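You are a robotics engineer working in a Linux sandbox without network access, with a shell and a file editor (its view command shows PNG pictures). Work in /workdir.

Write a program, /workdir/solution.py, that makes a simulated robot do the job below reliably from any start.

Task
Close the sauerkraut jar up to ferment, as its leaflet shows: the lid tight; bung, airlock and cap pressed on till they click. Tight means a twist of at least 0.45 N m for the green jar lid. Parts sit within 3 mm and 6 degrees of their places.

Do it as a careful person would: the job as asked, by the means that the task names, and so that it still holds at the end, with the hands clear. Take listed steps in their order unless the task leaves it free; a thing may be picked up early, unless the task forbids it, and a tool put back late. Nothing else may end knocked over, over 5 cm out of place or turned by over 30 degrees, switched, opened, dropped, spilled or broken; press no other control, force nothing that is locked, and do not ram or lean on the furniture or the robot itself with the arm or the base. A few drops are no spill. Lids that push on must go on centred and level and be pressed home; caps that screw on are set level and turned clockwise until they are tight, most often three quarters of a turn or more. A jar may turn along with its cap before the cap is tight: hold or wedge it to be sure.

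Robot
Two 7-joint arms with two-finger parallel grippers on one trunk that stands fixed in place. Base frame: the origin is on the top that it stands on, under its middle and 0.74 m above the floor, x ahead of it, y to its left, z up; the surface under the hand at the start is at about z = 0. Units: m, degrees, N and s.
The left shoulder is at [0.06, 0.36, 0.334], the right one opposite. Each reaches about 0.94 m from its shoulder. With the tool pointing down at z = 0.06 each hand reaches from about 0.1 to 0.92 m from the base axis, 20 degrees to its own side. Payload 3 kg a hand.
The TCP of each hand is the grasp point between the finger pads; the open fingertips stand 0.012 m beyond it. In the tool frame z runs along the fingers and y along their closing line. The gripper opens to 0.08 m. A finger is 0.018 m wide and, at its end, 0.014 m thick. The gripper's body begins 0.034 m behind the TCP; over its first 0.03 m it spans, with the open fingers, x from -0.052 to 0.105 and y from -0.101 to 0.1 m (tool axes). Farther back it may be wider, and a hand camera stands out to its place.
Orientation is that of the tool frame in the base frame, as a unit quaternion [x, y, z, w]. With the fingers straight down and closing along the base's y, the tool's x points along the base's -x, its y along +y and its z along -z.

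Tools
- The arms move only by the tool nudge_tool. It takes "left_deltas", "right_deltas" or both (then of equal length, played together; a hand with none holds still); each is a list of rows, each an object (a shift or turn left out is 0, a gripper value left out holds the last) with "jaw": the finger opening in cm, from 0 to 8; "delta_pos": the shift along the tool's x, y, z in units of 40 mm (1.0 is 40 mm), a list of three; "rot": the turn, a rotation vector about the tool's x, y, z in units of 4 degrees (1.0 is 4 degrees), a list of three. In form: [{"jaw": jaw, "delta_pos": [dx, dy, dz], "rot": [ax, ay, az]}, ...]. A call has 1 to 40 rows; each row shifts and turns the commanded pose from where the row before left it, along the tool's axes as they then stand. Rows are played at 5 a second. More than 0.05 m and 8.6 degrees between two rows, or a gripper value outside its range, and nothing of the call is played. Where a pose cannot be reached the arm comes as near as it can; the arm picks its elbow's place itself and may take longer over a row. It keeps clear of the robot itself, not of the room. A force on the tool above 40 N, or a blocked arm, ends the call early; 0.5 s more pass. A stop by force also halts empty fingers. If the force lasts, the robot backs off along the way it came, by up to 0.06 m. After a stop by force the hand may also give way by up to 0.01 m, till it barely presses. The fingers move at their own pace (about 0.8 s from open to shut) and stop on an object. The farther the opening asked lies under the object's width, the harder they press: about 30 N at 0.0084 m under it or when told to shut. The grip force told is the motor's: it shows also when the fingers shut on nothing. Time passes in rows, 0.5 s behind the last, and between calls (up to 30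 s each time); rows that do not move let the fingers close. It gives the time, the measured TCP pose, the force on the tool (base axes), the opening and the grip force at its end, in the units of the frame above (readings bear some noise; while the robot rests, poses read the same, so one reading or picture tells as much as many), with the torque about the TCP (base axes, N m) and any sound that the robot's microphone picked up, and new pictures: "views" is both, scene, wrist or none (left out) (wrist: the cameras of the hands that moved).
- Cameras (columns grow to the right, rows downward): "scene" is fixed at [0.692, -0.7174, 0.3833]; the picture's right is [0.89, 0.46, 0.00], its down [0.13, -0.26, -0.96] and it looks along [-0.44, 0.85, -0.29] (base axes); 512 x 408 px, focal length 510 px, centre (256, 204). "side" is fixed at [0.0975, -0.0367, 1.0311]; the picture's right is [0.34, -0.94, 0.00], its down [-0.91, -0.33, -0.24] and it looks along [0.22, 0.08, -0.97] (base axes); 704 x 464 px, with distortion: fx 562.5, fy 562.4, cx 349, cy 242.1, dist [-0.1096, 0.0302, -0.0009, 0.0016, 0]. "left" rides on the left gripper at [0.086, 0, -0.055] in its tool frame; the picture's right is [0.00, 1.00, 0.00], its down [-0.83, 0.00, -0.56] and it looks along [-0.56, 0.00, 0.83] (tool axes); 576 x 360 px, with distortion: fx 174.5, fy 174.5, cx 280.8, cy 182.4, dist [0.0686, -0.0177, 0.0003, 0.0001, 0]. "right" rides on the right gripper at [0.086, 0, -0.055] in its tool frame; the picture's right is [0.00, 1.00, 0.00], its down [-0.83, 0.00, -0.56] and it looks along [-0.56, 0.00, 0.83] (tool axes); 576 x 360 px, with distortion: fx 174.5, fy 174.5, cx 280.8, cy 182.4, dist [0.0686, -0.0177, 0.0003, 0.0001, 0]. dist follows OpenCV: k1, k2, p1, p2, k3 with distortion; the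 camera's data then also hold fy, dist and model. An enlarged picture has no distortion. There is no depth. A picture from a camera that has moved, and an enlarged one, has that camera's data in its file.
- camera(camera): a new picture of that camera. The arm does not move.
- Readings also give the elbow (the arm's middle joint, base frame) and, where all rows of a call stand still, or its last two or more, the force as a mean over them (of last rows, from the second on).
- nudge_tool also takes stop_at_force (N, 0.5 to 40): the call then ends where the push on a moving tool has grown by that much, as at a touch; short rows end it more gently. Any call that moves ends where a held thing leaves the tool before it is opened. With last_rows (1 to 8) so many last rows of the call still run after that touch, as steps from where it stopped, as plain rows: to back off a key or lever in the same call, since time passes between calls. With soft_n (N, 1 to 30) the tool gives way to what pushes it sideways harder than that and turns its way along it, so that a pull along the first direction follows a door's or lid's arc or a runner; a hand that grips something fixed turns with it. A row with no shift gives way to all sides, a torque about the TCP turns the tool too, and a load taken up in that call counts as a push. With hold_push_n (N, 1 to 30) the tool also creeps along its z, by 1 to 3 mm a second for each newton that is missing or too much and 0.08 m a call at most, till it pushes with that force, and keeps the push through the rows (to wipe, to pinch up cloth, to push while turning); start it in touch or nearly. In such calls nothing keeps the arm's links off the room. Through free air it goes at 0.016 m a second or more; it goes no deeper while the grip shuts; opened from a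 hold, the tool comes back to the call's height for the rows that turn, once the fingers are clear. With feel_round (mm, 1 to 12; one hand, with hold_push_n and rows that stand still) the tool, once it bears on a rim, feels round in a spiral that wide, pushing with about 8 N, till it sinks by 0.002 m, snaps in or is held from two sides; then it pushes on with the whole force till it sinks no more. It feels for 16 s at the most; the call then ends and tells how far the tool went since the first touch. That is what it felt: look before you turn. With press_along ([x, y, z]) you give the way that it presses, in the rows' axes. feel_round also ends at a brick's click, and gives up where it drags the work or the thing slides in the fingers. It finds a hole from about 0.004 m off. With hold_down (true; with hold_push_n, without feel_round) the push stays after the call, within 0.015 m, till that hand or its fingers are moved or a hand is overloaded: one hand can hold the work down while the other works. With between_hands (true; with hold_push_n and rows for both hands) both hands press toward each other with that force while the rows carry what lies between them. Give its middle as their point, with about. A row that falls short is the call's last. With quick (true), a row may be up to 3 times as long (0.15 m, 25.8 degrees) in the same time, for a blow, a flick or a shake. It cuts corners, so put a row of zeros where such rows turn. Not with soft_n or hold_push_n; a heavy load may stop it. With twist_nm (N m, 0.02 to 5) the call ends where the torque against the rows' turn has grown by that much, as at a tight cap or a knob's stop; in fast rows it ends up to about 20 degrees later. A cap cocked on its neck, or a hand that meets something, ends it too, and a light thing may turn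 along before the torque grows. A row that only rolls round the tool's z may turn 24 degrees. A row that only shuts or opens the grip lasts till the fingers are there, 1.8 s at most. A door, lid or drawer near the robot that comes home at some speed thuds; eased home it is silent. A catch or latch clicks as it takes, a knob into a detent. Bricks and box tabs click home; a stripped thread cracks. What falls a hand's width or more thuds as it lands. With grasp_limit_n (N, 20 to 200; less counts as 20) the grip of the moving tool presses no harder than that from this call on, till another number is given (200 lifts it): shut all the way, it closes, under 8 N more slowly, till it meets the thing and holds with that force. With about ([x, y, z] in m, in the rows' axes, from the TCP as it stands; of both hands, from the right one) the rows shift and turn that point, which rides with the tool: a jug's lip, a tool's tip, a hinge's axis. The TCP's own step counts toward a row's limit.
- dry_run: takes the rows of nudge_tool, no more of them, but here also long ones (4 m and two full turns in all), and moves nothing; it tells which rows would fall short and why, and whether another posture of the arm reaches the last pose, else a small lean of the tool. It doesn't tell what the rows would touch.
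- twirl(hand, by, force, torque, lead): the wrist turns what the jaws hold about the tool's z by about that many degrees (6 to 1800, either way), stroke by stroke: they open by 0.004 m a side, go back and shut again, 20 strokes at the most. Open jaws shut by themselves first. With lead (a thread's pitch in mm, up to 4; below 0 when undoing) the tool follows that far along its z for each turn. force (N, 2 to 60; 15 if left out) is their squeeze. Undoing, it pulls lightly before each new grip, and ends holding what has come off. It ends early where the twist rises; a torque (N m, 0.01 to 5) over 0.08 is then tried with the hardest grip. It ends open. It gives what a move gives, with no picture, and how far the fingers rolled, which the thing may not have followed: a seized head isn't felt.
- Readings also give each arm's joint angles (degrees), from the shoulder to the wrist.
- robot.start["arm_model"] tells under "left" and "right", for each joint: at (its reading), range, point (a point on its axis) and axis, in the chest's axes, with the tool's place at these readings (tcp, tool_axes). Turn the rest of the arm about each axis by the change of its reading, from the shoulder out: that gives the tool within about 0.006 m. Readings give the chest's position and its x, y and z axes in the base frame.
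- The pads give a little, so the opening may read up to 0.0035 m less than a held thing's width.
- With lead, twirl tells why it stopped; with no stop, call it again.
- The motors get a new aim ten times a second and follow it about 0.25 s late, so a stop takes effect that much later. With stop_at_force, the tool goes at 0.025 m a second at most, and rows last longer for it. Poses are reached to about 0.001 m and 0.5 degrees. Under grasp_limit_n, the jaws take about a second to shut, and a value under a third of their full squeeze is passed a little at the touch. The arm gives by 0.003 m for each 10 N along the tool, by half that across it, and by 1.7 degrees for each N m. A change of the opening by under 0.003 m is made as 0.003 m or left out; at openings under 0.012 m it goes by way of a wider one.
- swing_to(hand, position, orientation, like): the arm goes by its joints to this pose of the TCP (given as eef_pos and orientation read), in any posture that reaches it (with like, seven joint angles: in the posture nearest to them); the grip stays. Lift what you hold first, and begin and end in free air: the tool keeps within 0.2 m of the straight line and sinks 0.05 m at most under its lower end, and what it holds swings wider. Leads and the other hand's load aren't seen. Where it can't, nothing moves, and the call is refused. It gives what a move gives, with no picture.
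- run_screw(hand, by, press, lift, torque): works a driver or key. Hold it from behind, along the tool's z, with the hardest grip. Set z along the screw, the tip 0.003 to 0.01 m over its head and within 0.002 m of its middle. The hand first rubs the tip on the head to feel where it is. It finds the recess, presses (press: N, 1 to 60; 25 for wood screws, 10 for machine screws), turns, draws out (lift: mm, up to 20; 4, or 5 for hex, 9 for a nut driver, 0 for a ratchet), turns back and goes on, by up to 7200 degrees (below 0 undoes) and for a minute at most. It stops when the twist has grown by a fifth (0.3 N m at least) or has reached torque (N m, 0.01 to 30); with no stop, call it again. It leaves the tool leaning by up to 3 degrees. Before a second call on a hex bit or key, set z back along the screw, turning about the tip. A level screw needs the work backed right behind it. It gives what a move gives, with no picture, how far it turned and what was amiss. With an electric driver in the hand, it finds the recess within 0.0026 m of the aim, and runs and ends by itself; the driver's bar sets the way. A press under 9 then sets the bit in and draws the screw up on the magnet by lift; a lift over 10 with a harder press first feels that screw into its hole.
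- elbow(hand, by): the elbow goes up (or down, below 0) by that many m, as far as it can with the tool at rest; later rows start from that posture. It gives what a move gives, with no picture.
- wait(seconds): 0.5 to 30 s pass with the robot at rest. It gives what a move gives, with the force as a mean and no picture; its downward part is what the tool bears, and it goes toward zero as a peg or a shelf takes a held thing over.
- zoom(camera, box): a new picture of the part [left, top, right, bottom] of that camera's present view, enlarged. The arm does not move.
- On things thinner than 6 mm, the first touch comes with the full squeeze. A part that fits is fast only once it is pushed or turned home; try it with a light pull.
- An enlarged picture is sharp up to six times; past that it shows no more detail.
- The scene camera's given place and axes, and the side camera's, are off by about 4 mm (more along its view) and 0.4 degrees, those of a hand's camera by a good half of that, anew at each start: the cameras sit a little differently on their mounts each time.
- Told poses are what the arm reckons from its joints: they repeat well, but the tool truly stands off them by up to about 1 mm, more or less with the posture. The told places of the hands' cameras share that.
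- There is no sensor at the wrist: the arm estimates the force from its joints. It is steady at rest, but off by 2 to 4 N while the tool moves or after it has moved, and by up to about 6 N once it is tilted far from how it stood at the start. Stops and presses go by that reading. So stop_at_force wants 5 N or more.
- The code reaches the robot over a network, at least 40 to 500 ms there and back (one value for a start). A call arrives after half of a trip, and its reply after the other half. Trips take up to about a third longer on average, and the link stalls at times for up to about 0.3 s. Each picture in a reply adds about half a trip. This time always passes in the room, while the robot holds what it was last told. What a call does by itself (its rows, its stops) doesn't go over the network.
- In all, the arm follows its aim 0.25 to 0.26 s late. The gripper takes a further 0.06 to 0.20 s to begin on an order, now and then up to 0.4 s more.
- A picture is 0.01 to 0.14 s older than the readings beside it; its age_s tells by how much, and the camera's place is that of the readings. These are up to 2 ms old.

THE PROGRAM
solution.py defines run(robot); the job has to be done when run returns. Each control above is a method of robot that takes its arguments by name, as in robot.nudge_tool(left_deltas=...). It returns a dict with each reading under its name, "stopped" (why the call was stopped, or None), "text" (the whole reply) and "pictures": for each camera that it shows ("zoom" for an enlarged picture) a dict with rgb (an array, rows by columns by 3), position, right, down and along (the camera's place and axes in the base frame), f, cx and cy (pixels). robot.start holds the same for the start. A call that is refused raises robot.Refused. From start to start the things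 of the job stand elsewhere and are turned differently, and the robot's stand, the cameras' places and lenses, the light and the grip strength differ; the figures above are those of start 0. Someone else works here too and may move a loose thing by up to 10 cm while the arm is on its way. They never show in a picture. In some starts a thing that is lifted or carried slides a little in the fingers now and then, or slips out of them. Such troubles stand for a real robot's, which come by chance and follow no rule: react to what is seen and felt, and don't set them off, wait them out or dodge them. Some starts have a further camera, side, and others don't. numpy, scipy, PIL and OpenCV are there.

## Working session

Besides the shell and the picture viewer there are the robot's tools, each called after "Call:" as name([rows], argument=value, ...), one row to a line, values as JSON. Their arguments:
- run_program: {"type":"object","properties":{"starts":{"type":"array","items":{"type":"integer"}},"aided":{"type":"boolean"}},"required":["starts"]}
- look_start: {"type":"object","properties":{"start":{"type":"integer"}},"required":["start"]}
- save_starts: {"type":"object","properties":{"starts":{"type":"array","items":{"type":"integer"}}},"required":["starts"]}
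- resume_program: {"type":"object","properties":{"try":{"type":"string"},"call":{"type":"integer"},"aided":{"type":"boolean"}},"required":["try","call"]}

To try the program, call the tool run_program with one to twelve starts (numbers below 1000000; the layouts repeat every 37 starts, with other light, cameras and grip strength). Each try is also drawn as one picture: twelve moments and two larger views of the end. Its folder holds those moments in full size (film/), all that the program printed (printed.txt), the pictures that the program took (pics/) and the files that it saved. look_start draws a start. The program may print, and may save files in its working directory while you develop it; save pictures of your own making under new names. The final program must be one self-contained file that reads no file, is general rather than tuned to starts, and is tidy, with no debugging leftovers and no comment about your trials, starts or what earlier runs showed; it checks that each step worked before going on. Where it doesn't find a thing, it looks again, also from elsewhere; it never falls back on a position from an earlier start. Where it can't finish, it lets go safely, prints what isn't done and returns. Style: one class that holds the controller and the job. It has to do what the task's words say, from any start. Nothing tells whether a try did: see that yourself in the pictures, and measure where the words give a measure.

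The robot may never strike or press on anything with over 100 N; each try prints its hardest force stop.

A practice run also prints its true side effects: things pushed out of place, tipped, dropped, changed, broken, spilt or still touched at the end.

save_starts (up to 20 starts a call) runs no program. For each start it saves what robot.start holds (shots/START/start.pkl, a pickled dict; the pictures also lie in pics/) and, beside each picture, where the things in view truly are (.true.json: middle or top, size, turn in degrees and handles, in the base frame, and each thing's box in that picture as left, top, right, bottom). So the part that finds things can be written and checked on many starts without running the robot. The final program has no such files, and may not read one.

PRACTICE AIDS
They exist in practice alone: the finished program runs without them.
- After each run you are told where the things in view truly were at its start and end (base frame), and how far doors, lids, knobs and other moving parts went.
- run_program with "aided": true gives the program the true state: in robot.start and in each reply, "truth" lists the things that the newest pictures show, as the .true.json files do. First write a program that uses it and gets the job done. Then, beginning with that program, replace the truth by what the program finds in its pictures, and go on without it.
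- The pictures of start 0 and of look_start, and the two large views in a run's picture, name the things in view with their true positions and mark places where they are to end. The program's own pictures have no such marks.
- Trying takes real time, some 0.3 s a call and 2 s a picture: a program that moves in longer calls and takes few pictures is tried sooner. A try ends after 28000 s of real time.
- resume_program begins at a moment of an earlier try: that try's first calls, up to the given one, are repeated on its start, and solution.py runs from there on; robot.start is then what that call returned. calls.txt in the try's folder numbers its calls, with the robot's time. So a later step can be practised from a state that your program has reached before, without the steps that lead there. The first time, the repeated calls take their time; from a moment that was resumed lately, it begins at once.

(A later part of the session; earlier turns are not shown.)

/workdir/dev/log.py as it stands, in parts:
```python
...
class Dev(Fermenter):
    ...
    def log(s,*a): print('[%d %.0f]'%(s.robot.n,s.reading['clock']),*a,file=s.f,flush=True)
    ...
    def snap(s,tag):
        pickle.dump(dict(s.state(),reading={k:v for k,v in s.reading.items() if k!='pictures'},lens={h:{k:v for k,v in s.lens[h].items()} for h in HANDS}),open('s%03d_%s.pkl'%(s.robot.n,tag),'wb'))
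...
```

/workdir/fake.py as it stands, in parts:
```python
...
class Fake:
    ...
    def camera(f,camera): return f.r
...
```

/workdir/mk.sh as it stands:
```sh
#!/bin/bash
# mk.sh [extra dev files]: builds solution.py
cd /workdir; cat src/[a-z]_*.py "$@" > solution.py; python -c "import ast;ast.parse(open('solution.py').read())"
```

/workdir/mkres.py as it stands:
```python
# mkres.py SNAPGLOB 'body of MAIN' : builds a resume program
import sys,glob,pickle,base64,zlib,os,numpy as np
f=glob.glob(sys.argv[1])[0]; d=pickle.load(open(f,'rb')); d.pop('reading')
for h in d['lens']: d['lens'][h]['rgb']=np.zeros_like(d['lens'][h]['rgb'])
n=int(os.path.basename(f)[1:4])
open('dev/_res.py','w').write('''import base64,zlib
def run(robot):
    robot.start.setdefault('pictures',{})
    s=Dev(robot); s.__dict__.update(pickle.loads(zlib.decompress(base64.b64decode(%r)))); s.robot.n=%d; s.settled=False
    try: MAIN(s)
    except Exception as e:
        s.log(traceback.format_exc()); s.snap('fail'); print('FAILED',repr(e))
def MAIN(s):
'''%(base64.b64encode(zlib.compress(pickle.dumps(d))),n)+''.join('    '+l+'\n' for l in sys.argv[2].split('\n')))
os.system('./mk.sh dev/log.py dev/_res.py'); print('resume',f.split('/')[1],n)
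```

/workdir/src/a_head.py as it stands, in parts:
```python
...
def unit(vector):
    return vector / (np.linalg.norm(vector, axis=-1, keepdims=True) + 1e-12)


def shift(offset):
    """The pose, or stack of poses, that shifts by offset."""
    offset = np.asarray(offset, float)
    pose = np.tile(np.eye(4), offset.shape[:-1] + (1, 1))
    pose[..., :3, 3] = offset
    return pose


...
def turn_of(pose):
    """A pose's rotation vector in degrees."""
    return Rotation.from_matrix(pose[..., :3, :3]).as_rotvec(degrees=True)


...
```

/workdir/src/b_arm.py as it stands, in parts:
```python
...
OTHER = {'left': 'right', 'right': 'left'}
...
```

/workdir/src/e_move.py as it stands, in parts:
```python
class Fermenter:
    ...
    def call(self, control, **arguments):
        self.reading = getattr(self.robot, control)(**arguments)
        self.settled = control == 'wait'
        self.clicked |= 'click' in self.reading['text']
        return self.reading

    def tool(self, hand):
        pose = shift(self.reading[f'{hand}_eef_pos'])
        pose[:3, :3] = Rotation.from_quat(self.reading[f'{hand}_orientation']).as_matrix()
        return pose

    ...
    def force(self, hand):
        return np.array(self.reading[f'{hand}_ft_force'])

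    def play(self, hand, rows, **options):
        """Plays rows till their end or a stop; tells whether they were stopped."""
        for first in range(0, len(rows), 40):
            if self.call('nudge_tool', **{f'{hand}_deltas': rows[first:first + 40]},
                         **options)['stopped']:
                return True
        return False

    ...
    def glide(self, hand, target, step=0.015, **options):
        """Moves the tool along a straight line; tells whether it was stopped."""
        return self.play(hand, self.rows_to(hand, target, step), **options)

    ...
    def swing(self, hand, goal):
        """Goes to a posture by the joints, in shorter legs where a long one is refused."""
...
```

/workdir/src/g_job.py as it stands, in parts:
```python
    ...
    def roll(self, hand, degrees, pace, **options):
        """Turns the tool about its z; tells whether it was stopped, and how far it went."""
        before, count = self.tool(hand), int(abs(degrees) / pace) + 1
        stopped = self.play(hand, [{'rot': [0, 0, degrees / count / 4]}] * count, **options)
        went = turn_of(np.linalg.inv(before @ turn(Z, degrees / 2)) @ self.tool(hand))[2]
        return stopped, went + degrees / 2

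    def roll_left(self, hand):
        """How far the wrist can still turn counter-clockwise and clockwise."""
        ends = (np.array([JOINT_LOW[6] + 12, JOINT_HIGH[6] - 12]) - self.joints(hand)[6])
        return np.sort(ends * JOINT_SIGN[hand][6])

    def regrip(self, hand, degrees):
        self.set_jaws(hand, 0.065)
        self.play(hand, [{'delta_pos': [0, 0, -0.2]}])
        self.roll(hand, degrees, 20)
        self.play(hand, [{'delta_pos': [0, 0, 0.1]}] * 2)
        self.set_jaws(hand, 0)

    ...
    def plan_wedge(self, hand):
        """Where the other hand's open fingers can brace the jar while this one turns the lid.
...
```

```bash
cd /workdir; cut -c1-230 runs/018_start15/log.txt
```

```text
[115 190] v0 inspect lid OK sc 1.63 sup 0.90 fill 0.71 at [430.6 164.9  27.5] tilt 0.1 err [ 0.6 -0.1 -0.5] 0 0.7s
[115 190] take lid left tcp [ 0.  -0.  34.4] tilt 0 open 0.0592 [ 23.4   4.4   4.2 153.   -0.9  22.6 -38. ]
[118 195] v1 take lid OK sc 1.50 sup 0.88 fill 0.64 at [430.8 164.8  27.5] tilt 0.1 err [ 0.8 -0.2 -0.5] 0 0.1s
[123 205] held 0.0473 37.8
[127 210] v2 check_load lid OK sc 0.66 sup 0.91 fill -0.02 at [349.   13.7 170.1] tilt 0.2 err [-0.  -0.3  0.1] 0 0.1s
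[127 210]   in hand moved [0.5 0.4 0.1] [0.  0.1 0. ]
[128 210] v3 check_host jar OK sc -0.28 sup 0.84 fill -0.84 at [348.1  12.6  59.4] tilt 0.1 err [ 1.1 -1.4  0.4] 0 0.1s
[131 219]    nudge_tool left {'stop_at_force': 6} stopped in row 13 (left hand): the force on the tool changed by as muc [] F [0.2 1.4 0.8] T [-0.29, 0.23, -0.15] at [348.5  12.9 146.9]
[131 219] * set on 7.1
[132 221]    nudge_tool left {'hold_push_n': 14, 'twist_nm': 0.3} stopped in row 5 (left hand): the torque grew by the amount asked; the [] F [1.  2.1 0.7] T [0.01, 0.29, -0.13] at [348.2  13.3 146.6]
[132 221] * screw 24 6.8
[133 221] screwed jar 92.0 [0.349, 0.014, 0.059] lid -142.0 [0.349, 0.014, 0.131] rel 126.0
[138 229] [ -0. 304.]
[139 231]    nudge_tool left {'hold_push_n': 8}  [] F [-1.8  2.6  9.5] T [0.16, 0.19, -0.22] at [347.7  13.  146.8]
[140 233]    nudge_tool left {'hold_push_n': 8}  [] F [-2.2  2.5  8.6] T [0.23, -0.01, 0.09] at [347.6  13.2 146.6]
[141 235]    nudge_tool left {'hold_push_n': 8}  [] F [-4.6  3.1  6.3] T [0.0, 0.02, 0.05] at [347.5  13.3 146.5]
[142 237]    nudge_tool left {'hold_push_n': 8}  [] F [-4.8  4.9  9.1] T [-0.01, 0.12, -0.12] at [347.6  13.4 146.2]
[143 239]    nudge_tool left {'hold_push_n': 8}  [] F [-5.   4.9  8.7] T [0.06, 0.08, 0.04] at [347.6  13.6 146.1]
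[144 240]    nudge_tool left {'hold_push_n': 8}  [] F [-5.2  4.6  8.6] T [-0.08, 0.13, 0.09] at [347.6  13.9 145.9]
[145 242] wait [-4.8  4.7  8.5] [-0.08, 0.13, 0.06]
[146 242] push 8 jar 92.0 [0.349, 0.014, 0.059] lid 169.0 [0.349, 0.014, 0.13] rel 77.0
[147 245]    nudge_tool left {'hold_push_n': 15}  [] F [-7.1  6.9 16.4] T [-0.03, 0.16, 0.05] at [347.7  13.8 145.9]
[148 247]    nudge_tool left {'hold_push_n': 15}  [] F [-3.3 10.2 14.7] T [-0.07, 0.02, 0.03] at [348.4  14.2 145.9]
[149 248]    nudge_tool left {'hold_push_n': 15}  [] F [-2.3  7.9 13.6] T [0.18, 0.3, 0.08] at [348.4  14.5 145.7]
[150 250]    nudge_tool left {'hold_push_n': 15}  [] F [-1.8  9.6 15.8] T [-0.01, 0.24, -0.04] at [348.6  14.7 145.5]
[151 252]    nudge_tool left {'hold_push_n': 15}  [] F [ 1.   7.1 14.5] T [-0.19, 0.19, -0.01] at [350.   14.2 145.2]
[152 254]    nudge_tool left {'hold_push_n': 15}  [] F [ 0.9 10.9 15.6] T [-0.07, 0.12, 0.19] at [350.3  14.3 145. ]
[153 256] wait [-0.4 10.9 15.6] [-0.1, -0.12, 0.11]
[154 256] push 15 jar 89.0 [0.351, 0.013, 0.059] lid 119.0 [0.351, 0.013, 0.129] rel 30.0
[155 258]    nudge_tool left {'hold_push_n': 22}  [] F [-2.  13.5 23.4] T [-0.08, -0.04, 0.07] at [350.4  14.1 145.1]
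[156 260]    nudge_tool left {'hold_push_n': 22}  [] F [ 1.1 11.9 22.8] T [0.07, 0.22, 0.09] at [350.6  14.2 144.8]
[157 262]    nudge_tool left {'hold_push_n': 22}  [] F [ 0.8 12.  23.2] T [-0.17, 0.39, -0.08] at [350.9  14.2 144.6]
[158 264]    nudge_tool left {'hold_push_n': 22}  [] F [ 1.6 11.7 22.5] T [0.1, 0.21, 0.19] at [351.2  14.3 144.7]
[159 265]    nudge_tool left {'hold_push_n': 22}  [] F [ 1.1 12.  23.8] T [-0.06, 0.38, 0.0] at [351.5  14.2 144.6]
[160 267]    nudge_tool left {'hold_push_n': 22}  [] F [ 5.5 10.3 23. ] T [-0.08, 0.43, -0.06] at [351.7  14.  144.5]
[161 269] wait [ 5.5 10.1 23.1] [-0.09, 0.4, -0.14]
[162 269] push 22 jar 88.0 [0.352, 0.012, 0.059] lid 69.0 [0.352, 0.012, 0.129] rel 341.0
[163 272]    nudge_tool left {'hold_push_n': 28}  [] F [ 3.9 12.7 28.7] T [-0.04, 0.43, -0.19] at [351.9  13.5 144.5]
[164 273]    nudge_tool left {'hold_push_n': 28}  [] F [ 4.3 11.2 27.1] T [0.09, 0.31, 0.12] at [352.2  13.4 144.3]
[165 275]    nudge_tool left {'hold_push_n': 28}  [] F [ 3.5 11.  28.1] T [0.23, 0.46, -0.03] at [352.5  13.3 144.1]
[166 277]    nudge_tool left {'hold_push_n': 28}  [] F [ 4.7  7.8 28.7] T [0.21, 0.3, -0.05] at [352.7  13.  144. ]
[167 279]    nudge_tool left {'hold_push_n': 28}  [] F [ 3.6  7.3 28.4] T [0.22, 0.25, -0.11] at [352.9  12.8 143.9]
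[168 280]    nudge_tool left {'hold_push_n': 28}  [] F [ 3.9  8.2 28.3] T [0.04, 0.39, 0.11] at [352.7  12.6 143.9]
[169 282] wait [ 3.7  8.  28. ] [0.01, 0.36, 0.06]
[170 282] push 28 jar 88.0 [0.352, 0.012, 0.059] lid 20.0 [0.352, 0.012, 0.128] rel 292.0
[170 282] clock: 282.3
left_eef_pos: [0.3527, 0.0125, 0.1439]
left_orientation: [0.952, 0.307, -0.001, 0.001]
left_ft_force: [3.7, 8.0, 28.0]
left_mean force: [3.75, 8.23, 28.22]
left_torque: [0.01, 0.36, 0.06]
left_opening: 0.0462
left_grip_force: 37.9
left_joint angles: [20.0, 4.6, 29.2, 146.3, -4.3, 29.6, -91.4]
left_elbow: [0.138, 0.2891, 0.6431]
right_eef_pos: [0.2469, -0.7588, 0.3649]
right_orientation: [0.172, 0.985, 0.0, -0.002]
right_ft_force: [0.3, -0.6, -0.5]
right_mean force: [0.3, -0.6, -0.47]
right_torque: [-0.02, 0.0, -0.14]
right_opening: 0.0799
right_grip_force: 0.0
right_joint angles: [-64.9, -19.9, 0.1, 134.8, -0.2, 65.2, -45.0]
right_elbow: [0.047, -0.3332, 0.6592]
chest position: [-0.0, -0.0, 0.3339]
chest axes: [[1.0, 0.0, 0.0003], [0.0, 1.0, 0.0], [-0.0003, 0.0, 1.0]]
```

```bash
cd /workdir; cat > dev/x1.txt <<'E'
h=s.load.hand
def tr(tag):
    s.robot.camera(camera=h); t=s.robot.truth; j,l=t['sauerkraut jar'],t['green jar lid']
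    s.log(tag,'jar',j['yaw'],j['centre'],'lid',l['yaw'],l['centre'],'rel',(l['yaw']-j['yaw'])%360)
s.regrip(h,s.roll_left(h)[0]); s.log(s.roll_left(h))
s.roll(h,270,8,hold_push_n=5); tr('270')
s.regrip(h,s.roll_left(h)[0]); s.snap('nearly')
for push in (8,8,15,22,28):
    s.play(h,[{}]*6,hold_push_n=push)
    for k in range(5): s.roll(h,10,2.1,hold_push_n=push); tr('push %d'%push)
E
python mkres.py 'runs/018_start15/s132_screwed.pkl' "$(cat dev/x1.txt)"
```

```text
resume 018_start15 132
```

Call:
resume_program(try="018_start15", call=170, aided=true)

```text
start 15: the program ran to its end; ended at 375 s after 67 calls; force stops 1, the hardest at 59 N; side effects: kraut lid is still touched; picture: runs/019_start15/film.png
truly, at the start (base frame, m): sauerkraut jar middle [0.347, 0.014, 0.059], turned 92.0 degrees; cabbage guard middle [0.255, 0.278, 0.027], turned 151.0 degrees; stoneware weight middle [0.305, 0.163, 0.024], turned -90.0 degrees; jar seal middle [0.46, 0.302, 0.015], turned 85.0 degrees; airlock bell middle [0.306, -0.098, 0.018], turned -109.0 degrees; green jar lid middle [0.43, 0.165, 0.028], turned -90.0 degrees; rubber bung middle [0.375, -0.195, 0.022], turned 24.0 degrees; airlock body middle [0.427, -0.078, 0.018], turned -151.0 degrees; airlock cap middle [0.291, -0.218, 0.016], turned -12.0 degrees; fermenting jar leaflet middle [0.625, 0.052, 0.133], turned -90.0 degrees; airlock board middle [0.363, -0.213, 0.017], turned -77.0 degrees; jar parts board middle [0.37, 0.225, 0.005], turned -90.0 degrees
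truly, at the end (base frame, m): sauerkraut jar middle [0.352, 0.011, 0.059], turned 88.0 degrees; cabbage guard middle [0.352, 0.011, 0.097], turned 124.0 degrees; stoneware weight middle [0.352, 0.012, 0.098], turned -67.0 degrees; jar seal middle [0.352, 0.01, 0.117], turned 20.0 degrees; airlock bell middle [0.306, -0.098, 0.018], turned -109.0 degrees; green jar lid middle [0.352, 0.011, 0.124], turned 73.0 degrees; rubber bung middle [0.375, -0.195, 0.022], turned 24.0 degrees; airlock body middle [0.427, -0.078, 0.018], turned -151.0 degrees; airlock cap middle [0.291, -0.218, 0.016], turned -12.0 degrees; jar parts board middle [0.37, 0.225, 0.005], turned -90.0 degrees; airlock board middle [0.363, -0.213, 0.017], turned -77.0 degrees; fermenting jar leaflet middle [0.625, 0.052, 0.133], turned -90.0 degrees
```

```bash
cd /workdir; cut -c1-230 runs/019_start15/log.txt | sed 's/nudge_tool//'
```

```text
[137 291]     left {} stopped in row 1 (left hand): the force on the tool passed its limit a [] F [0.9 1.8 1.4] T [-0.26, 0.18, -0.16] at [352.   10.5 147.6]
[137 291] [ -1.6 302.4]
[138 298]     left {'hold_push_n': 5}  [] F [-0.4  0.9  3.3] T [0.15, 0.05, 0.04] at [351.3  11.2 143. ]
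[139 298] 270 jar 88.0 [0.35, 0.012, 0.059] lid -36.0 [0.35, 0.012, 0.127] rel 236.0
[145 310]     left {'hold_push_n': 8}  [] F [-3.8  4.7  8.6] T [-0.08, 0.12, 0.07] at [351.   11.6 143. ]
[146 312]     left {'hold_push_n': 8}  [] F [-1.  3.  6.] T [-0.07, 0.19, 0.09] at [351.1  11.7 142.9]
[147 312] push 8 jar 88.0 [0.351, 0.011, 0.059] lid -47.0 [0.351, 0.011, 0.127] rel 225.0
[148 314]     left {'hold_push_n': 8}  [] F [-1.2  3.5  8.6] T [0.03, 0.13, -0.01] at [351.1  11.6 142.7]
[149 314] push 8 jar 88.0 [0.351, 0.011, 0.059] lid -56.0 [0.351, 0.011, 0.127] rel 216.0
[150 316]     left {'hold_push_n': 8}  [] F [-1.3  4.1  8.6] T [0.11, 0.24, 0.14] at [351.2  11.6 142.6]
[151 316] push 8 jar 88.0 [0.351, 0.011, 0.059] lid -66.0 [0.351, 0.011, 0.127] rel 206.0
[152 319]     left {'hold_push_n': 8}  [] F [-1.   3.9  8. ] T [0.01, 0.14, -0.08] at [351.2  11.5 142.4]
[153 319] push 8 jar 88.0 [0.351, 0.011, 0.059] lid -77.0 [0.351, 0.011, 0.127] rel 195.0
[154 321]     left {'hold_push_n': 8}  [] F [-0.5  3.8  8.9] T [-0.22, 0.36, 0.06] at [351.1  11.3 142.3]
[155 321] push 8 jar 88.0 [0.351, 0.011, 0.059] lid -87.0 [0.351, 0.011, 0.127] rel 185.0
[156 323]     left {'hold_push_n': 8}  [] F [-1.1  4.2  9.4] T [-0.19, 0.39, 0.05] at [351.1  11.3 142.3]
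[157 325]     left {'hold_push_n': 8}  [] F [-0.9  3.9  7.9] T [-0.06, 0.08, 0.09] at [351.2  11.3 142.2]
[158 325] push 8 jar 88.0 [0.351, 0.011, 0.059] lid -97.0 [0.351, 0.011, 0.126] rel 175.0
[159 328]     left {'hold_push_n': 8}  [] F [-2.6  2.7  7.8] T [0.09, 0.14, -0.03] at [351.2  11.2 142. ]
[160 328] push 8 jar 88.0 [0.351, 0.011, 0.059] lid -107.0 [0.351, 0.011, 0.126] rel 165.0
[161 330]     left {'hold_push_n': 8}  [] F [-2.5  3.8  9.4] T [-0.3, 0.13, 0.13] at [351.2  11.2 141.9]
[162 330] push 8 jar 88.0 [0.351, 0.011, 0.059] lid -117.0 [0.351, 0.011, 0.126] rel 155.0
[163 332]     left {'hold_push_n': 8}  [] F [-1.3  3.6  9.4] T [-0.06, 0.19, -0.02] at [351.5  11.2 141.8]
[164 332] push 8 jar 88.0 [0.351, 0.011, 0.059] lid -127.0 [0.351, 0.011, 0.126] rel 145.0
[165 334]     left {'hold_push_n': 8}  [] F [-1.5  2.1 10. ] T [0.22, 0.25, 0.17] at [351.5  11.2 141.7]
[166 334] push 8 jar 88.0 [0.351, 0.011, 0.059] lid -137.0 [0.351, 0.011, 0.126] rel 135.0
[167 337]     left {'hold_push_n': 15}  [] F [-2.1  3.6 12.8] T [0.24, 0.27, 0.14] at [351.5  11.1 141.7]
[168 339]     left {'hold_push_n': 15}  [] F [-1.4  4.1 13.2] T [0.06, 0.44, 0.07] at [351.5  11.1 141.6]
[169 339] push 15 jar 88.0 [0.351, 0.011, 0.059] lid -147.0 [0.351, 0.011, 0.126] rel 125.0
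[170 341]     left {'hold_push_n': 15}  [] F [-2.8  3.6 12.3] T [-0.11, 0.4, 0.02] at [351.5  11.  141.4]
[171 341] push 15 jar 88.0 [0.351, 0.011, 0.059] lid -157.0 [0.351, 0.011, 0.126] rel 115.0
[172 343]     left {'hold_push_n': 15}  [] F [-3.9  7.3 19.7] T [-0.12, 0.65, 0.01] at [351.6  10.9 141.3]
[173 343] push 15 jar 88.0 [0.351, 0.011, 0.059] lid -167.0 [0.351, 0.011, 0.125] rel 105.0
[174 346]     left {'hold_push_n': 15}  [] F [-4.   3.4 15.5] T [0.02, 0.06, 0.2] at [351.6  10.7 141.1]
[175 346] push 15 jar 88.0 [0.351, 0.011, 0.059] lid -177.0 [0.351, 0.011, 0.125] rel 95.0
[176 348]     left {'hold_push_n': 15}  [] F [-3.6  3.2 14.3] T [0.08, 0.14, -0.03] at [351.6  10.7 141. ]
[177 348] push 15 jar 88.0 [0.352, 0.011, 0.059] lid 173.0 [0.352, 0.011, 0.125] rel 85.0
[178 350]     left {'hold_push_n': 22}  [] F [-4.9  4.3 19.5] T [0.07, 0.26, -0.09] at [351.6  10.7 141. ]
[179 352]     left {'hold_push_n': 22}  [] F [-4.9  4.3 18.5] T [0.05, 0.14, 0.18] at [351.6  10.6 140.8]
[180 352] push 22 jar 88.0 [0.352, 0.011, 0.059] lid 163.0 [0.352, 0.011, 0.125] rel 75.0
[181 354]     left {'hold_push_n': 22}  [] F [-4.7  4.9 20.7] T [-0.13, 0.45, -0.17] at [351.6  10.6 140.7]
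[182 354] push 22 jar 88.0 [0.352, 0.011, 0.059] lid 154.0 [0.352, 0.011, 0.125] rel 66.0
[183 357]     left {'hold_push_n': 22}  [] F [-7.9  4.9 25.2] T [0.14, 0.4, -0.01] at [351.5  10.5 140.5]
[184 357] push 22 jar 88.0 [0.352, 0.011, 0.059] lid 143.0 [0.352, 0.011, 0.125] rel 55.0
[185 359]     left {'hold_push_n': 22}  [] F [-3.4  3.8 18.2] T [-0.01, 0.51, 0.0] at [351.5  10.5 140.4]
[186 359] push 22 jar 88.0 [0.352, 0.011, 0.059] lid 133.0 [0.352, 0.011, 0.125] rel 45.0
[187 361]     left {'hold_push_n': 22}  [] F [-4.5  3.7 19.1] T [-0.09, -0.06, -0.07] at [351.5  10.5 140.3]
[188 361] push 22 jar 88.0 [0.352, 0.011, 0.059] lid 123.0 [0.352, 0.011, 0.124] rel 35.0
[189 364]     left {'hold_push_n': 28}  [] F [-8.4  5.6 28.3] T [0.27, 0.08, -0.24] at [351.6  10.4 140.2]
[190 366]     left {'hold_push_n': 28}  [] F [-4.5  3.7 26.6] T [0.21, 0.47, -0.04] at [351.6  10.4 140.1]
[191 366] push 28 jar 88.0 [0.352, 0.011, 0.059] lid 113.0 [0.352, 0.011, 0.124] rel 25.0
[192 368]     left {'hold_push_n': 28}  [] F [-3.9  4.7 25.7] T [-0.02, 0.33, 0.06] at [351.7  10.4 140. ]
[193 368] push 28 jar 88.0 [0.352, 0.011, 0.059] lid 104.0 [0.352, 0.011, 0.124] rel 16.0
[194 370]     left {'hold_push_n': 28}  [] F [-5.3  6.3 29.3] T [0.06, 0.52, -0.04] at [351.8  10.8 139.8]
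[195 370] push 28 jar 88.0 [0.352, 0.011, 0.059] lid 93.0 [0.352, 0.011, 0.124] rel 5.0
[196 372]     left {'hold_push_n': 28}  [] F [-6.4  5.9 30.4] T [0.12, 0.25, -0.08] at [351.9  10.9 139.7]
[197 372] push 28 jar 88.0 [0.352, 0.011, 0.059] lid 83.0 [0.352, 0.011, 0.124] rel 355.0
[198 375]     left {'hold_push_n': 28}  [] F [-4.5  5.5 26.5] T [-0.08, 0.2, -0.03] at [352.   10.9 139.5]
[199 375] push 28 jar 88.0 [0.352, 0.011, 0.059] lid 73.0 [0.352, 0.011, 0.124] rel 345.0
```

```bash
cd /workdir; cat > dev/x1.txt <<'E'
h=s.load.hand
def tr(tag):
    s.robot.camera(camera=h); t=s.robot.truth; j,l=t['sauerkraut jar'],t['green jar lid']
    s.log(tag,'jar',j['yaw'],j['centre'],'lid',l['yaw'],l['centre'],'rel',(l['yaw']-j['yaw'])%360)
s.play(h,[{}]*5,hold_push_n=1)
s.regrip(h,s.roll_left(h)[0]); s.snap('nearly')
for push in (8,15,22,28):
    s.play(h,[{}]*6,hold_push_n=push)
    for k in range(6):
        s.roll(h,6,2.1,hold_push_n=push); tr('push %d'%push)
s.log([(s.robot.camera(camera=h)[h+'_torque']) for k in range(4)])
s.log([(s.call('wait',seconds=0.5)[h+'_torque']) for k in range(8)])
s.log([(s.call('wait',seconds=3)[h+'_torque']) for k in range(4)])
s.log(s.reading.keys())
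E
python mkres.py 'runs/018_start15/s132_screwed.pkl' "$(cat dev/x1.txt)"; tail -1 runs/019_start15/calls.txt
```

```text
resume 018_start15 132
237 375.0 s camera
```

Call:
resume_program(try="019_start15", call=237, aided=true)

```text
start 15: the program ran to its end; ended at 440 s after 59 calls; force stops 2, the hardest at 59 N; side effects: kraut lid is still touched; picture: runs/020_start15/film.png
truly, at the start (base frame, m): sauerkraut jar middle [0.347, 0.014, 0.059], turned 92.0 degrees; cabbage guard middle [0.255, 0.278, 0.027], turned 151.0 degrees; stoneware weight middle [0.305, 0.163, 0.024], turned -90.0 degrees; jar seal middle [0.46, 0.302, 0.015], turned 85.0 degrees; airlock bell middle [0.306, -0.098, 0.018], turned -109.0 degrees; green jar lid middle [0.43, 0.165, 0.028], turned -90.0 degrees; rubber bung middle [0.375, -0.195, 0.022], turned 24.0 degrees; airlock body middle [0.427, -0.078, 0.018], turned -151.0 degrees; airlock cap middle [0.291, -0.218, 0.016], turned -12.0 degrees; fermenting jar leaflet middle [0.625, 0.052, 0.133], turned -90.0 degrees; airlock board middle [0.363, -0.213, 0.017], turned -77.0 degrees; jar parts board middle [0.37, 0.225, 0.005], turned -90.0 degrees
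truly, at the end (base frame, m): sauerkraut jar middle [0.352, 0.009, 0.059], turned -32.0 degrees; cabbage guard middle [0.353, 0.009, 0.097], turned 5.0 degrees; stoneware weight middle [0.354, 0.008, 0.098], turned 174.0 degrees; airlock bell middle [0.306, -0.098, 0.018], turned -109.0 degrees; green jar lid middle [0.352, 0.009, 0.123], turned -67.0 degrees; rubber bung middle [0.375, -0.195, 0.022], turned 24.0 degrees; airlock body middle [0.427, -0.078, 0.018], turned -151.0 degrees; airlock cap middle [0.291, -0.218, 0.016], turned -12.0 degrees; jar parts board middle [0.37, 0.225, 0.005], turned -90.0 degrees; airlock board middle [0.363, -0.213, 0.017], turned -77.0 degrees; fermenting jar leaflet middle [0.625, 0.052, 0.133], turned -90.0 degrees
FAILED KeyError('left_torque')
```

```bash
cd /workdir; cut -c1-330 runs/020_start15/log.txt | sed 's/nudge_tool//'
```

```text
[133 377]     left {'hold_push_n': 1}  [] F [ 3.1 -0.3  0.5] T [-0.16, 0.05, -0.12] at [351.7  10.8 139.7]
[139 388]     left {'hold_push_n': 8}  [] F [0.7 2.7 8.9] T [0.04, -0.08, -0.12] at [352.   10.6 139.5]
[140 389]     left {'hold_push_n': 8}  [] F [0.3 0.4 9.1] T [0.01, 0.15, 0.01] at [352.   10.7 139.4]
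[141 389] push 8 jar 88.0 [0.352, 0.011, 0.059] lid 68.0 [0.352, 0.011, 0.124] rel 340.0
[142 391]     left {'hold_push_n': 8}  [] F [1.7 2.6 7.2] T [-0.19, 0.3, 0.02] at [352.   10.7 139.3]
[143 391] push 8 jar 88.0 [0.352, 0.011, 0.059] lid 61.0 [0.352, 0.011, 0.124] rel 333.0
[144 393]     left {'hold_push_n': 8}  [] F [-0.5  3.1  9.8] T [-0.16, 0.17, 0.45] at [352.   10.7 139.3]
[145 393] push 8 jar 88.0 [0.352, 0.011, 0.059] lid 56.0 [0.352, 0.011, 0.124] rel 328.0
[146 395]     left {'hold_push_n': 8}  [] F [1.4 2.9 7.5] T [-0.2, 0.14, 0.29] at [352.   10.9 139.1]
[147 395] push 8 jar 84.0 [0.352, 0.011, 0.059] lid 50.0 [0.352, 0.011, 0.123] rel 326.0
[148 397]     left {'hold_push_n': 8}  [] F [0.7 3.2 6.8] T [-0.06, 0.14, 0.36] at [352.2  10.8 139.3]
[149 397] push 8 jar 78.0 [0.352, 0.011, 0.059] lid 44.0 [0.352, 0.011, 0.123] rel 326.0
[150 399]     left {'hold_push_n': 8}  [] F [-1.   1.8  8. ] T [-0.17, 0.06, 0.17] at [351.7  10.9 139.3]
[151 399] push 8 jar 72.0 [0.352, 0.011, 0.059] lid 38.0 [0.352, 0.011, 0.123] rel 326.0
[152 401]     left {'hold_push_n': 15}  [] F [-3.4  6.4 14.3] T [0.13, -0.17, 0.27] at [351.8  10.8 139.3]
[153 402]     left {'hold_push_n': 15}  [] F [-1.6  1.9 16.3] T [0.0, 0.3, 0.39] at [352.6  10.5 139.3]
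[154 402] push 15 jar 67.0 [0.353, 0.01, 0.059] lid 33.0 [0.353, 0.01, 0.123] rel 326.0
[155 404]     left {'hold_push_n': 15}  [] F [-1.7  2.1 15.8] T [-0.07, 0.39, 0.62] at [352.5  10.5 139.3]
[156 404] push 15 jar 61.0 [0.353, 0.011, 0.059] lid 26.0 [0.353, 0.011, 0.123] rel 325.0
[157 406]     left {'hold_push_n': 15}  [] F [-0.8  1.7 14.9] T [0.04, 0.08, 0.47] at [352.7  10.3 139.3]
[158 406] push 15 jar 55.0 [0.353, 0.01, 0.059] lid 21.0 [0.353, 0.01, 0.123] rel 326.0
[159 408]     left {'hold_push_n': 15}  [] F [-1.3  2.1 15.1] T [-0.03, 0.3, 0.42] at [352.7   9.9 139.3]
[160 408] push 15 jar 49.0 [0.353, 0.01, 0.059] lid 14.0 [0.353, 0.01, 0.123] rel 325.0
[161 410]     left {'hold_push_n': 15}  [] F [-2.1  1.9 15.1] T [0.03, 0.11, 0.41] at [352.5  10.5 139.2]
[162 410] push 15 jar 43.0 [0.353, 0.01, 0.059] lid 9.0 [0.353, 0.01, 0.123] rel 326.0
[163 412]     left {'hold_push_n': 15}  [] F [-1.2  1.2 14.3] T [0.07, 0.22, 0.3] at [352.2  10.1 139.2]
[164 412] push 15 jar 37.0 [0.352, 0.01, 0.059] lid 3.0 [0.352, 0.01, 0.123] rel 326.0
[165 414]     left {'hold_push_n': 22}  [] F [-3.5  3.8 22.9] T [0.07, 0.26, 0.32] at [352.2  10.1 139.2]
[166 416]     left {'hold_push_n': 22}  [] F [-1.2  2.2 21.9] T [0.09, 0.27, 0.55] at [352.6   9.5 139.1]
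[167 416] push 22 jar 32.0 [0.353, 0.009, 0.059] lid -3.0 [0.353, 0.009, 0.123] rel 325.0
[168 418]     left {'hold_push_n': 22}  [] F [-1.7  0.8 22.8] T [0.18, 0.39, 0.55] at [352.8   9.4 139.1]
[169 418] push 22 jar 26.0 [0.353, 0.009, 0.059] lid -9.0 [0.353, 0.009, 0.123] rel 325.0
[170 420]     left {'hold_push_n': 22}  [] F [-0.2  1.1 19.3] T [0.23, 0.29, 0.28] at [352.7   9.  139.1]
[171 420] push 22 jar 19.0 [0.353, 0.009, 0.059] lid -15.0 [0.353, 0.009, 0.123] rel 326.0
[172 421]     left {'hold_push_n': 22}  [] F [-1.3  2.3 20.5] T [0.06, 0.44, 0.22] at [352.5   9.3 139.1]
[173 421] push 22 jar 13.0 [0.353, 0.009, 0.059] lid -21.0 [0.353, 0.009, 0.123] rel 326.0
[174 423]     left {'hold_push_n': 22}  [] F [-4.3  4.1 23.9] T [0.19, 0.41, 0.49] at [352.7   9.7 139.1]
[175 423] push 22 jar 8.0 [0.353, 0.01, 0.059] lid -27.0 [0.353, 0.01, 0.123] rel 325.0
[176 425]     left {'hold_push_n': 22}  [] F [-2.3  2.8 22.5] T [-0.13, 0.3, 0.64] at [352.7   9.4 139.1]
[177 425] push 22 jar 2.0 [0.353, 0.009, 0.059] lid -33.0 [0.353, 0.009, 0.123] rel 325.0
[178 428]     left {'hold_push_n': 28}  [] F [-3.4  5.1 28.5] T [-0.12, 0.35, 0.53] at [352.7   9.4 139.1]
[179 429]     left {'hold_push_n': 28}  [] F [-2.2  2.9 27.5] T [0.13, 0.5, 0.26] at [353.3   8.9 139.3]
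[180 429] push 28 jar -4.0 [0.354, 0.009, 0.059] lid -39.0 [0.354, 0.009, 0.123] rel 325.0
[181 431]     left {'hold_push_n': 28}  [] F [-3.6  4.  29.3] T [0.23, 0.46, 0.48] at [353.    9.2 139.3]
[182 431] push 28 jar -10.0 [0.353, 0.009, 0.059] lid -45.0 [0.353, 0.009, 0.123] rel 325.0
[183 433]     left {'hold_push_n': 28}  [] F [-3.6  1.3 28. ] T [0.11, 0.57, 0.47] at [352.8   8.6 139.3]
[184 433] push 28 jar -16.0 [0.353, 0.008, 0.059] lid -51.0 [0.353, 0.008, 0.123] rel 325.0
[185 435]     left {'hold_push_n': 28}  [] F [-2.7  3.7 28.3] T [0.24, 0.19, 0.61] at [353.2   9.1 139.3]
[186 435] push 28 jar -21.0 [0.353, 0.009, 0.059] lid -56.0 [0.353, 0.009, 0.123] rel 325.0
[187 437]     left {'hold_push_n': 28}  [] F [ 0.   3.3 28.2] T [-0.17, 0.33, 0.66] at [353.2   8.8 139.3]
[188 437] push 28 jar -27.0 [0.353, 0.008, 0.059] lid -62.0 [0.353, 0.008, 0.123] rel 325.0
[189 438]     left {'hold_push_n': 28} stopped in row 3 (left hand): the force on the tool passed its limit a [] F [-1.7  4.1  2.2] T [-0.06, 0.03, 0.05] at [352.5   9.1 139.3]
[190 438] push 28 jar -32.0 [0.352, 0.009, 0.059] lid -67.0 [0.352, 0.009, 0.123] rel 325.0
[191 438] Traceback (most recent call last):
  File "solution.py", line 1266, in run
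    try: MAIN(s)
         ~~~~^^^
  File "solution.py", line 1280, in MAIN
    s.log([(s.robot.camera(camera=h)[h+'_torque']) for k in range(4)])
            ~~~~~~~~~~~~~~~~~~~~~~~~^^^^^^^^^^^^^
KeyError: 'left_torque'
```

```bash
cd /workdir; cat > dev/x1.txt <<'E'
h=s.load.hand; o=OTHER[h]
def tr(tag):
    s.robot.camera(camera=h); t=s.robot.truth; j,l=t['sauerkraut jar'],t['green jar lid']
    s.log(tag,'jar',j['yaw'],j['centre'],j['tilt'],'lid',l['yaw'],l['centre'],'rel',(l['yaw']-j['yaw'])%360)
s.poses['jar'][:2,3]=s.tool(h)[:2,3]
roll,brace,joints=s.plan_wedge(h); s.log(roll,brace[:3,3]*1000,brace[:3,2],joints)
toward=unit(brace[:3,2]*[1,1,0])
s.regrip(h,roll); s.swing(o,joints); s.snap('wedge')
s.play(h,[{}]*6,hold_push_n=16)
s.glide(o,shift(toward*0.01)@brace,0.0015,stop_at_force=6)
along=(toward@s.tool(o)[:3,:3]).tolist()
for w in (10,15,20,25):
    s.play(o,[{}]*8,hold_push_n=w,press_along=along,hold_down=True); s.log('lid hand',s.force(h),s.tool(h)[:3,3]*1000); tr('w%d'%w)
    for tw in (0.6,0.9):
        st,went=s.roll(h,7,0.7,hold_push_n=16,twist_nm=tw); s.log('went %.1f'%went,'other',s.force(o),s.reading[o+'_torque']); tr('  ')
        s.roll(h,-1,0.7)
E
python mkres.py 'runs/018_start15/s132_screwed.pkl' "$(cat dev/x1.txt)"; tail -1 runs/020_start15/calls.txt
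```

```text
resume 018_start15 132
296 439.3 s camera
```

Call:
resume_program(try="020_start15", call=295, aided=true)

```text
start 15: the program ran to its end; ended at 504 s after 41 calls; force stops 1, the hardest at 44 N; side effects: kraut jar is still touched; kraut lid is still touched; picture: runs/021_start15/film.png
truly, at the start (base frame, m): sauerkraut jar middle [0.347, 0.014, 0.059], turned 92.0 degrees; cabbage guard middle [0.255, 0.278, 0.027], turned 151.0 degrees; stoneware weight middle [0.305, 0.163, 0.024], turned -90.0 degrees; jar seal middle [0.46, 0.302, 0.015], turned 85.0 degrees; airlock bell middle [0.306, -0.098, 0.018], turned -109.0 degrees; green jar lid middle [0.43, 0.165, 0.028], turned -90.0 degrees; rubber bung middle [0.375, -0.195, 0.022], turned 24.0 degrees; airlock body middle [0.427, -0.078, 0.018], turned -151.0 degrees; airlock cap middle [0.291, -0.218, 0.016], turned -12.0 degrees; fermenting jar leaflet middle [0.625, 0.052, 0.133], turned -90.0 degrees; airlock board middle [0.363, -0.213, 0.017], turned -77.0 degrees; jar parts board middle [0.37, 0.225, 0.005], turned -90.0 degrees
truly, at the end (base frame, m): sauerkraut jar middle [0.336, 0.022, 0.059], turned -35.0 degrees; cabbage guard middle [0.337, 0.021, 0.097], turned 2.0 degrees; stoneware weight middle [0.338, 0.021, 0.098], turned 171.0 degrees; jar seal middle [0.336, 0.022, 0.117], turned -104.0 degrees; airlock bell middle [0.306, -0.098, 0.018], turned -109.0 degrees; green jar lid middle [0.336, 0.021, 0.123], turned -70.0 degrees; rubber bung middle [0.375, -0.195, 0.022], turned 24.0 degrees; airlock body middle [0.427, -0.078, 0.018], turned -151.0 degrees; airlock cap middle [0.291, -0.218, 0.016], turned -12.0 degrees; airlock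 board middle [0.363, -0.213, 0.017], turned -77.0 degrees; jar parts board middle [0.37, 0.225, 0.005], turned -90.0 degrees; fermenting jar leaflet middle [0.625, 0.052, 0.133], turned -90.0 degrees
```

```bash
cd /workdir; cut -c1-330 runs/021_start15/log.txt | sed 's/nudge_tool//'
```

```text
[132 439] -81.69999999999999 [393.5 -18.9  75.4] [-0.6  0.4 -0.7] [ -19.7   40.9   49.2  127.1   12.3   47.8 -128. ]
[140 454]     left {'hold_push_n': 16}  [] F [-4.5  5.7 17.3] T [-0.01, 0.26, -0.02] at [353.1   8.6 139.6]
[141 460]     right {'stop_at_force': 6} stopped in row 22 (right hand): the force on the tool changed by as mu [] F [ 2.4 -2.2 -1.1] T [0.21, 0.14, -0.22] at [394.8 -19.6  76.4]
[142 462]     right {'hold_push_n': 10, 'press_along': [-0.7114596499838951, 0.0008237597855385774, 0.7027264673126952], 'hold_down': True}  [] F [ 8.5 -4.9 -2. ] T [0.22, 0.13, -0.18] at [393.8 -19.5  76.2]
[142 462] lid hand [-2.   2.2  1.3] [352.4   8.6 139.6]
[143 462] w10 jar -32.0 [0.352, 0.009, 0.059] 0 lid -67.0 [0.352, 0.009, 0.124] rel 325.0
[144 465]     left {'hold_push_n': 16, 'twist_nm': 0.6} stopped in row 5 (left hand): the torque grew by the amount asked; the [] F [-2.1  2.2  1.2] T [0.02, 0.25, -0.16] at [352.1   8.9 139.5]
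[144 465] went 1.6 other [ 8.2 -3.2 -1.6] [0.14, 0.28, -0.12]
[145 465]    jar -32.0 [0.351, 0.009, 0.059] 0 lid -67.0 [0.351, 0.009, 0.123] rel 325.0
[147 471]     left {'hold_push_n': 16, 'twist_nm': 0.9}  [] F [-3.5  8.4 17.4] T [-0.15, 0.23, 0.54] at [353.5   9.  139.3]
[147 471] went 4.4 other [ 8.3 -7.  -0.7] [0.23, 0.15, -0.28]
[148 471]    jar -34.0 [0.352, 0.01, 0.059] 0 lid -69.0 [0.352, 0.01, 0.123] rel 325.0
[150 475]     right {'hold_push_n': 15, 'press_along': [-0.7114596499838951, 0.0008237597855385774, 0.7027264673126952], 'hold_down': True}  [] F [11.  -8.9 -1.6] T [0.29, 0.07, -0.28] at [393.2 -19.3  76.2]
[150 475] lid hand [-3.8  9.5 18.3] [353.5   9.  139.3]
[151 475] w15 jar -34.0 [0.352, 0.01, 0.059] 0 lid -69.0 [0.352, 0.01, 0.123] rel 325.0
[152 477]     left {'hold_push_n': 16, 'twist_nm': 0.6} stopped in row 3 (left hand): the torque grew by the amount asked; the [] F [-4.   4.9  2. ] T [0.2, 0.12, 0.02] at [352.1   9.7 139.4]
[152 477] went -0.1 other [ 8.5 -4.6 -0.7] [-0.01, 0.08, -0.08]
[153 477]    jar -34.0 [0.35, 0.011, 0.059] 0 lid -69.0 [0.35, 0.011, 0.123] rel 325.0
[155 481]     left {'hold_push_n': 16, 'twist_nm': 0.9} stopped in row 6 (left hand): the torque grew by the amount asked; the [] F [-3.9  5.7  1.9] T [-0.14, 0.25, -0.05] at [350.8  11.4 139.4]
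[155 481] went 0.8 other [ 8.5 -7.6  4.1] [0.13, 0.06, -0.33]
[156 481]    jar -34.0 [0.349, 0.012, 0.059] 0 lid -69.0 [0.349, 0.012, 0.123] rel 325.0
[158 485]     right {'hold_push_n': 20, 'press_along': [-0.7114596499838951, 0.0008237597855385774, 0.7027264673126952], 'hold_down': True}  [] F [ 17.4 -10.9   0.9] T [0.08, 0.13, 0.15] at [389.6 -16.1  76.6]
[158 485] lid hand [-7.9  7.8  4.1] [349.8  11.7 139.3]
[159 485] w20 jar -34.0 [0.348, 0.012, 0.059] 0 lid -69.0 [0.348, 0.012, 0.123] rel 325.0
[160 487]     left {'hold_push_n': 16, 'twist_nm': 0.6} stopped in row 4 (left hand): the torque grew by the amount asked; the [] F [-5.8  6.6  2.5] T [-0.05, -0.03, 0.06] at [347.7  13.3 139.2]
[160 487] went 0.5 other [13.1 -7.5  0.6] [0.0, 0.28, -0.03]
[161 487]    jar -34.0 [0.346, 0.014, 0.059] 0 lid -69.0 [0.346, 0.014, 0.123] rel 325.0
[163 491]     left {'hold_push_n': 16, 'twist_nm': 0.9} stopped in row 6 (left hand): the torque grew by the amount asked; the [] F [-6.1  6.6  2.4] T [0.13, 0.01, 0.16] at [345.6  15.3 139.3]
[163 491] went 0.7 other [11.8 -7.6  0.5] [0.24, 0.03, -0.28]
[164 491]    jar -34.0 [0.344, 0.016, 0.059] 0 lid -70.0 [0.344, 0.016, 0.123] rel 324.0
[166 495]     right {'hold_push_n': 25, 'press_along': [-0.7114596499838951, 0.0008237597855385774, 0.7027264673126952], 'hold_down': True}  [] F [ 18.6 -16.4  -0.8] T [0.29, -0.09, -0.06] at [383.7 -11.9  76.6]
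[166 495] lid hand [-10.8  10.3   4.8] [344.3  16.2 139.3]
[167 495] w25 jar -34.0 [0.342, 0.017, 0.059] 0 lid -69.0 [0.342, 0.017, 0.123] rel 325.0
[168 497]     left {'hold_push_n': 16, 'twist_nm': 0.6} stopped in row 4 (left hand): the torque grew by the amount asked; the [] F [-8.4  8.7  4.1] T [-0.16, 0.21, 0.05] at [341.9  18.2 139.4]
[168 497] went 0.1 other [ 14.6 -10.7   0.6] [0.28, -0.08, -0.29]
[169 497]    jar -34.0 [0.34, 0.019, 0.059] 0 lid -69.0 [0.34, 0.019, 0.123] rel 325.0
[171 503]     left {'hold_push_n': 16, 'twist_nm': 0.9} stopped in row 8 (left hand): the torque grew by the amount asked; the [] F [-10.8   6.4   3.6] T [-0.33, 0.06, 0.16] at [338.7  20.7 139.4]
[171 503] went 1.1 other [ 16.1 -10.1   1.7] [0.37, 0.01, -0.57]
[172 503]    jar -35.0 [0.336, 0.022, 0.059] 0 lid -70.0 [0.336, 0.022, 0.124] rel 325.0
```

```bash
cd /workdir; ls runs/021_start15/s*; cat > dev/x1.txt <<'E'
h=s.load.hand; o=OTHER[h]
def tr(tag):
    s.robot.camera(camera=h); t=s.robot.truth; j,l=t['sauerkraut jar'],t['green jar lid']
    s.log(tag,'jar',j['yaw'],j['centre'],j['tilt'],'lid',l['yaw'],l['centre'],'rel',(l['yaw']-j['yaw'])%360)
toward=unit(s.tool(o)[:3,2]*[1,1,0]); brace=shift(toward*0.03)@s.tool(o)
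s.glide(o,shift(toward*0.01)@brace,0.0015,stop_at_force=6)
along=(toward@s.tool(o)[:3,:3]).tolist()
s.play(h,[{}]*6,hold_push_n=14)
for w in (14,20,26):
    s.play(o,[{}]*8,hold_push_n=w,press_along=along); s.log('lid hand',s.force(h),s.tool(h)[:3,3]*1000); tr('w%d'%w)
    T0=s.tool(h); cmd=0
    for d in (1.5,)*6+(-1.5,)*2:
        s.play(h,[{'rot':[0,0,d/8]}]*2); cmd+=d
        R=[s.reading]+[s.call('wait',seconds=0.5) for k in range(3)]
        r=s.tool(o)[:3,3]-s.tool(h)[:3,3]
        s.log('cmd %.1f went %.2f'%(cmd,turn_of(np.linalg.inv(T0)@s.tool(h))[2]),[x[h+'_torque'][2] for x in R],[round(float(x[o+'_torque'][2]+np.cross(r,x[o+'_ft_force'])[2]),2) for x in R],s.force(h),s.force(o))
    tr('  ')
E
python mkres.py 'runs/021_start15/s*wedge.pkl' "$(cat dev/x1.txt)"; head -12 runs/021_start15/calls.txt | tail -3;  sed -n 295,305p runs/021_start15/calls.txt
```

```text
runs/021_start15/s139_wedge.pkl
runs/021_start15/solution.py
resume 021_start15 139
10 11.8 s zoom
11 12.6 s zoom
12 13.5 s zoom
295 438.8 s camera
296 441.3 s nudge_tool
297 442.3 s nudge_tool
298 444.1 s nudge_tool
299 445.3 s nudge_tool
300 447.2 s nudge_tool
301 450.6 s swing_to
302 452.3 s swing_to
303 454.3 s nudge_tool
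304 459.6 s nudge_tool
305 462.0 s nudge_tool
```

Call:
resume_program(try="021_start15", call=302, aided=true)

```text
start 15: the program ran to its end; ended at 594 s after 107 calls; force stops 0; side effects: kraut jar is still touched; kraut lid is still touched; picture: runs/022_start15/film.png
truly, at the start (base frame, m): sauerkraut jar middle [0.347, 0.014, 0.059], turned 92.0 degrees; cabbage guard middle [0.255, 0.278, 0.027], turned 151.0 degrees; stoneware weight middle [0.305, 0.163, 0.024], turned -90.0 degrees; jar seal middle [0.46, 0.302, 0.015], turned 85.0 degrees; airlock bell middle [0.306, -0.098, 0.018], turned -109.0 degrees; green jar lid middle [0.43, 0.165, 0.028], turned -90.0 degrees; rubber bung middle [0.375, -0.195, 0.022], turned 24.0 degrees; airlock body middle [0.427, -0.078, 0.018], turned -151.0 degrees; airlock cap middle [0.291, -0.218, 0.016], turned -12.0 degrees; fermenting jar leaflet middle [0.625, 0.052, 0.133], turned -90.0 degrees; airlock board middle [0.363, -0.213, 0.017], turned -77.0 degrees; jar parts board middle [0.37, 0.225, 0.005], turned -90.0 degrees
truly, at the end (base frame, m): sauerkraut jar middle [0.346, 0.013, 0.059], turned -35.0 degrees; cabbage guard middle [0.347, 0.013, 0.097], turned 1.0 degrees; stoneware weight middle [0.348, 0.013, 0.098], turned 171.0 degrees; jar seal middle [0.346, 0.013, 0.117], turned -105.0 degrees; airlock bell middle [0.306, -0.098, 0.018], turned -109.0 degrees; green jar lid middle [0.346, 0.013, 0.124], turned -71.0 degrees; rubber bung middle [0.375, -0.195, 0.022], turned 24.0 degrees; airlock body middle [0.427, -0.078, 0.018], turned -151.0 degrees; airlock cap middle [0.291, -0.218, 0.016], turned -12.0 degrees; airlock board middle [0.363, -0.213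, 0.017], turned -77.0 degrees; fermenting jar leaflet middle [0.625, 0.052, 0.133], turned -90.0 degrees; jar parts board middle [0.37, 0.225, 0.005], turned -90.0 degrees
```

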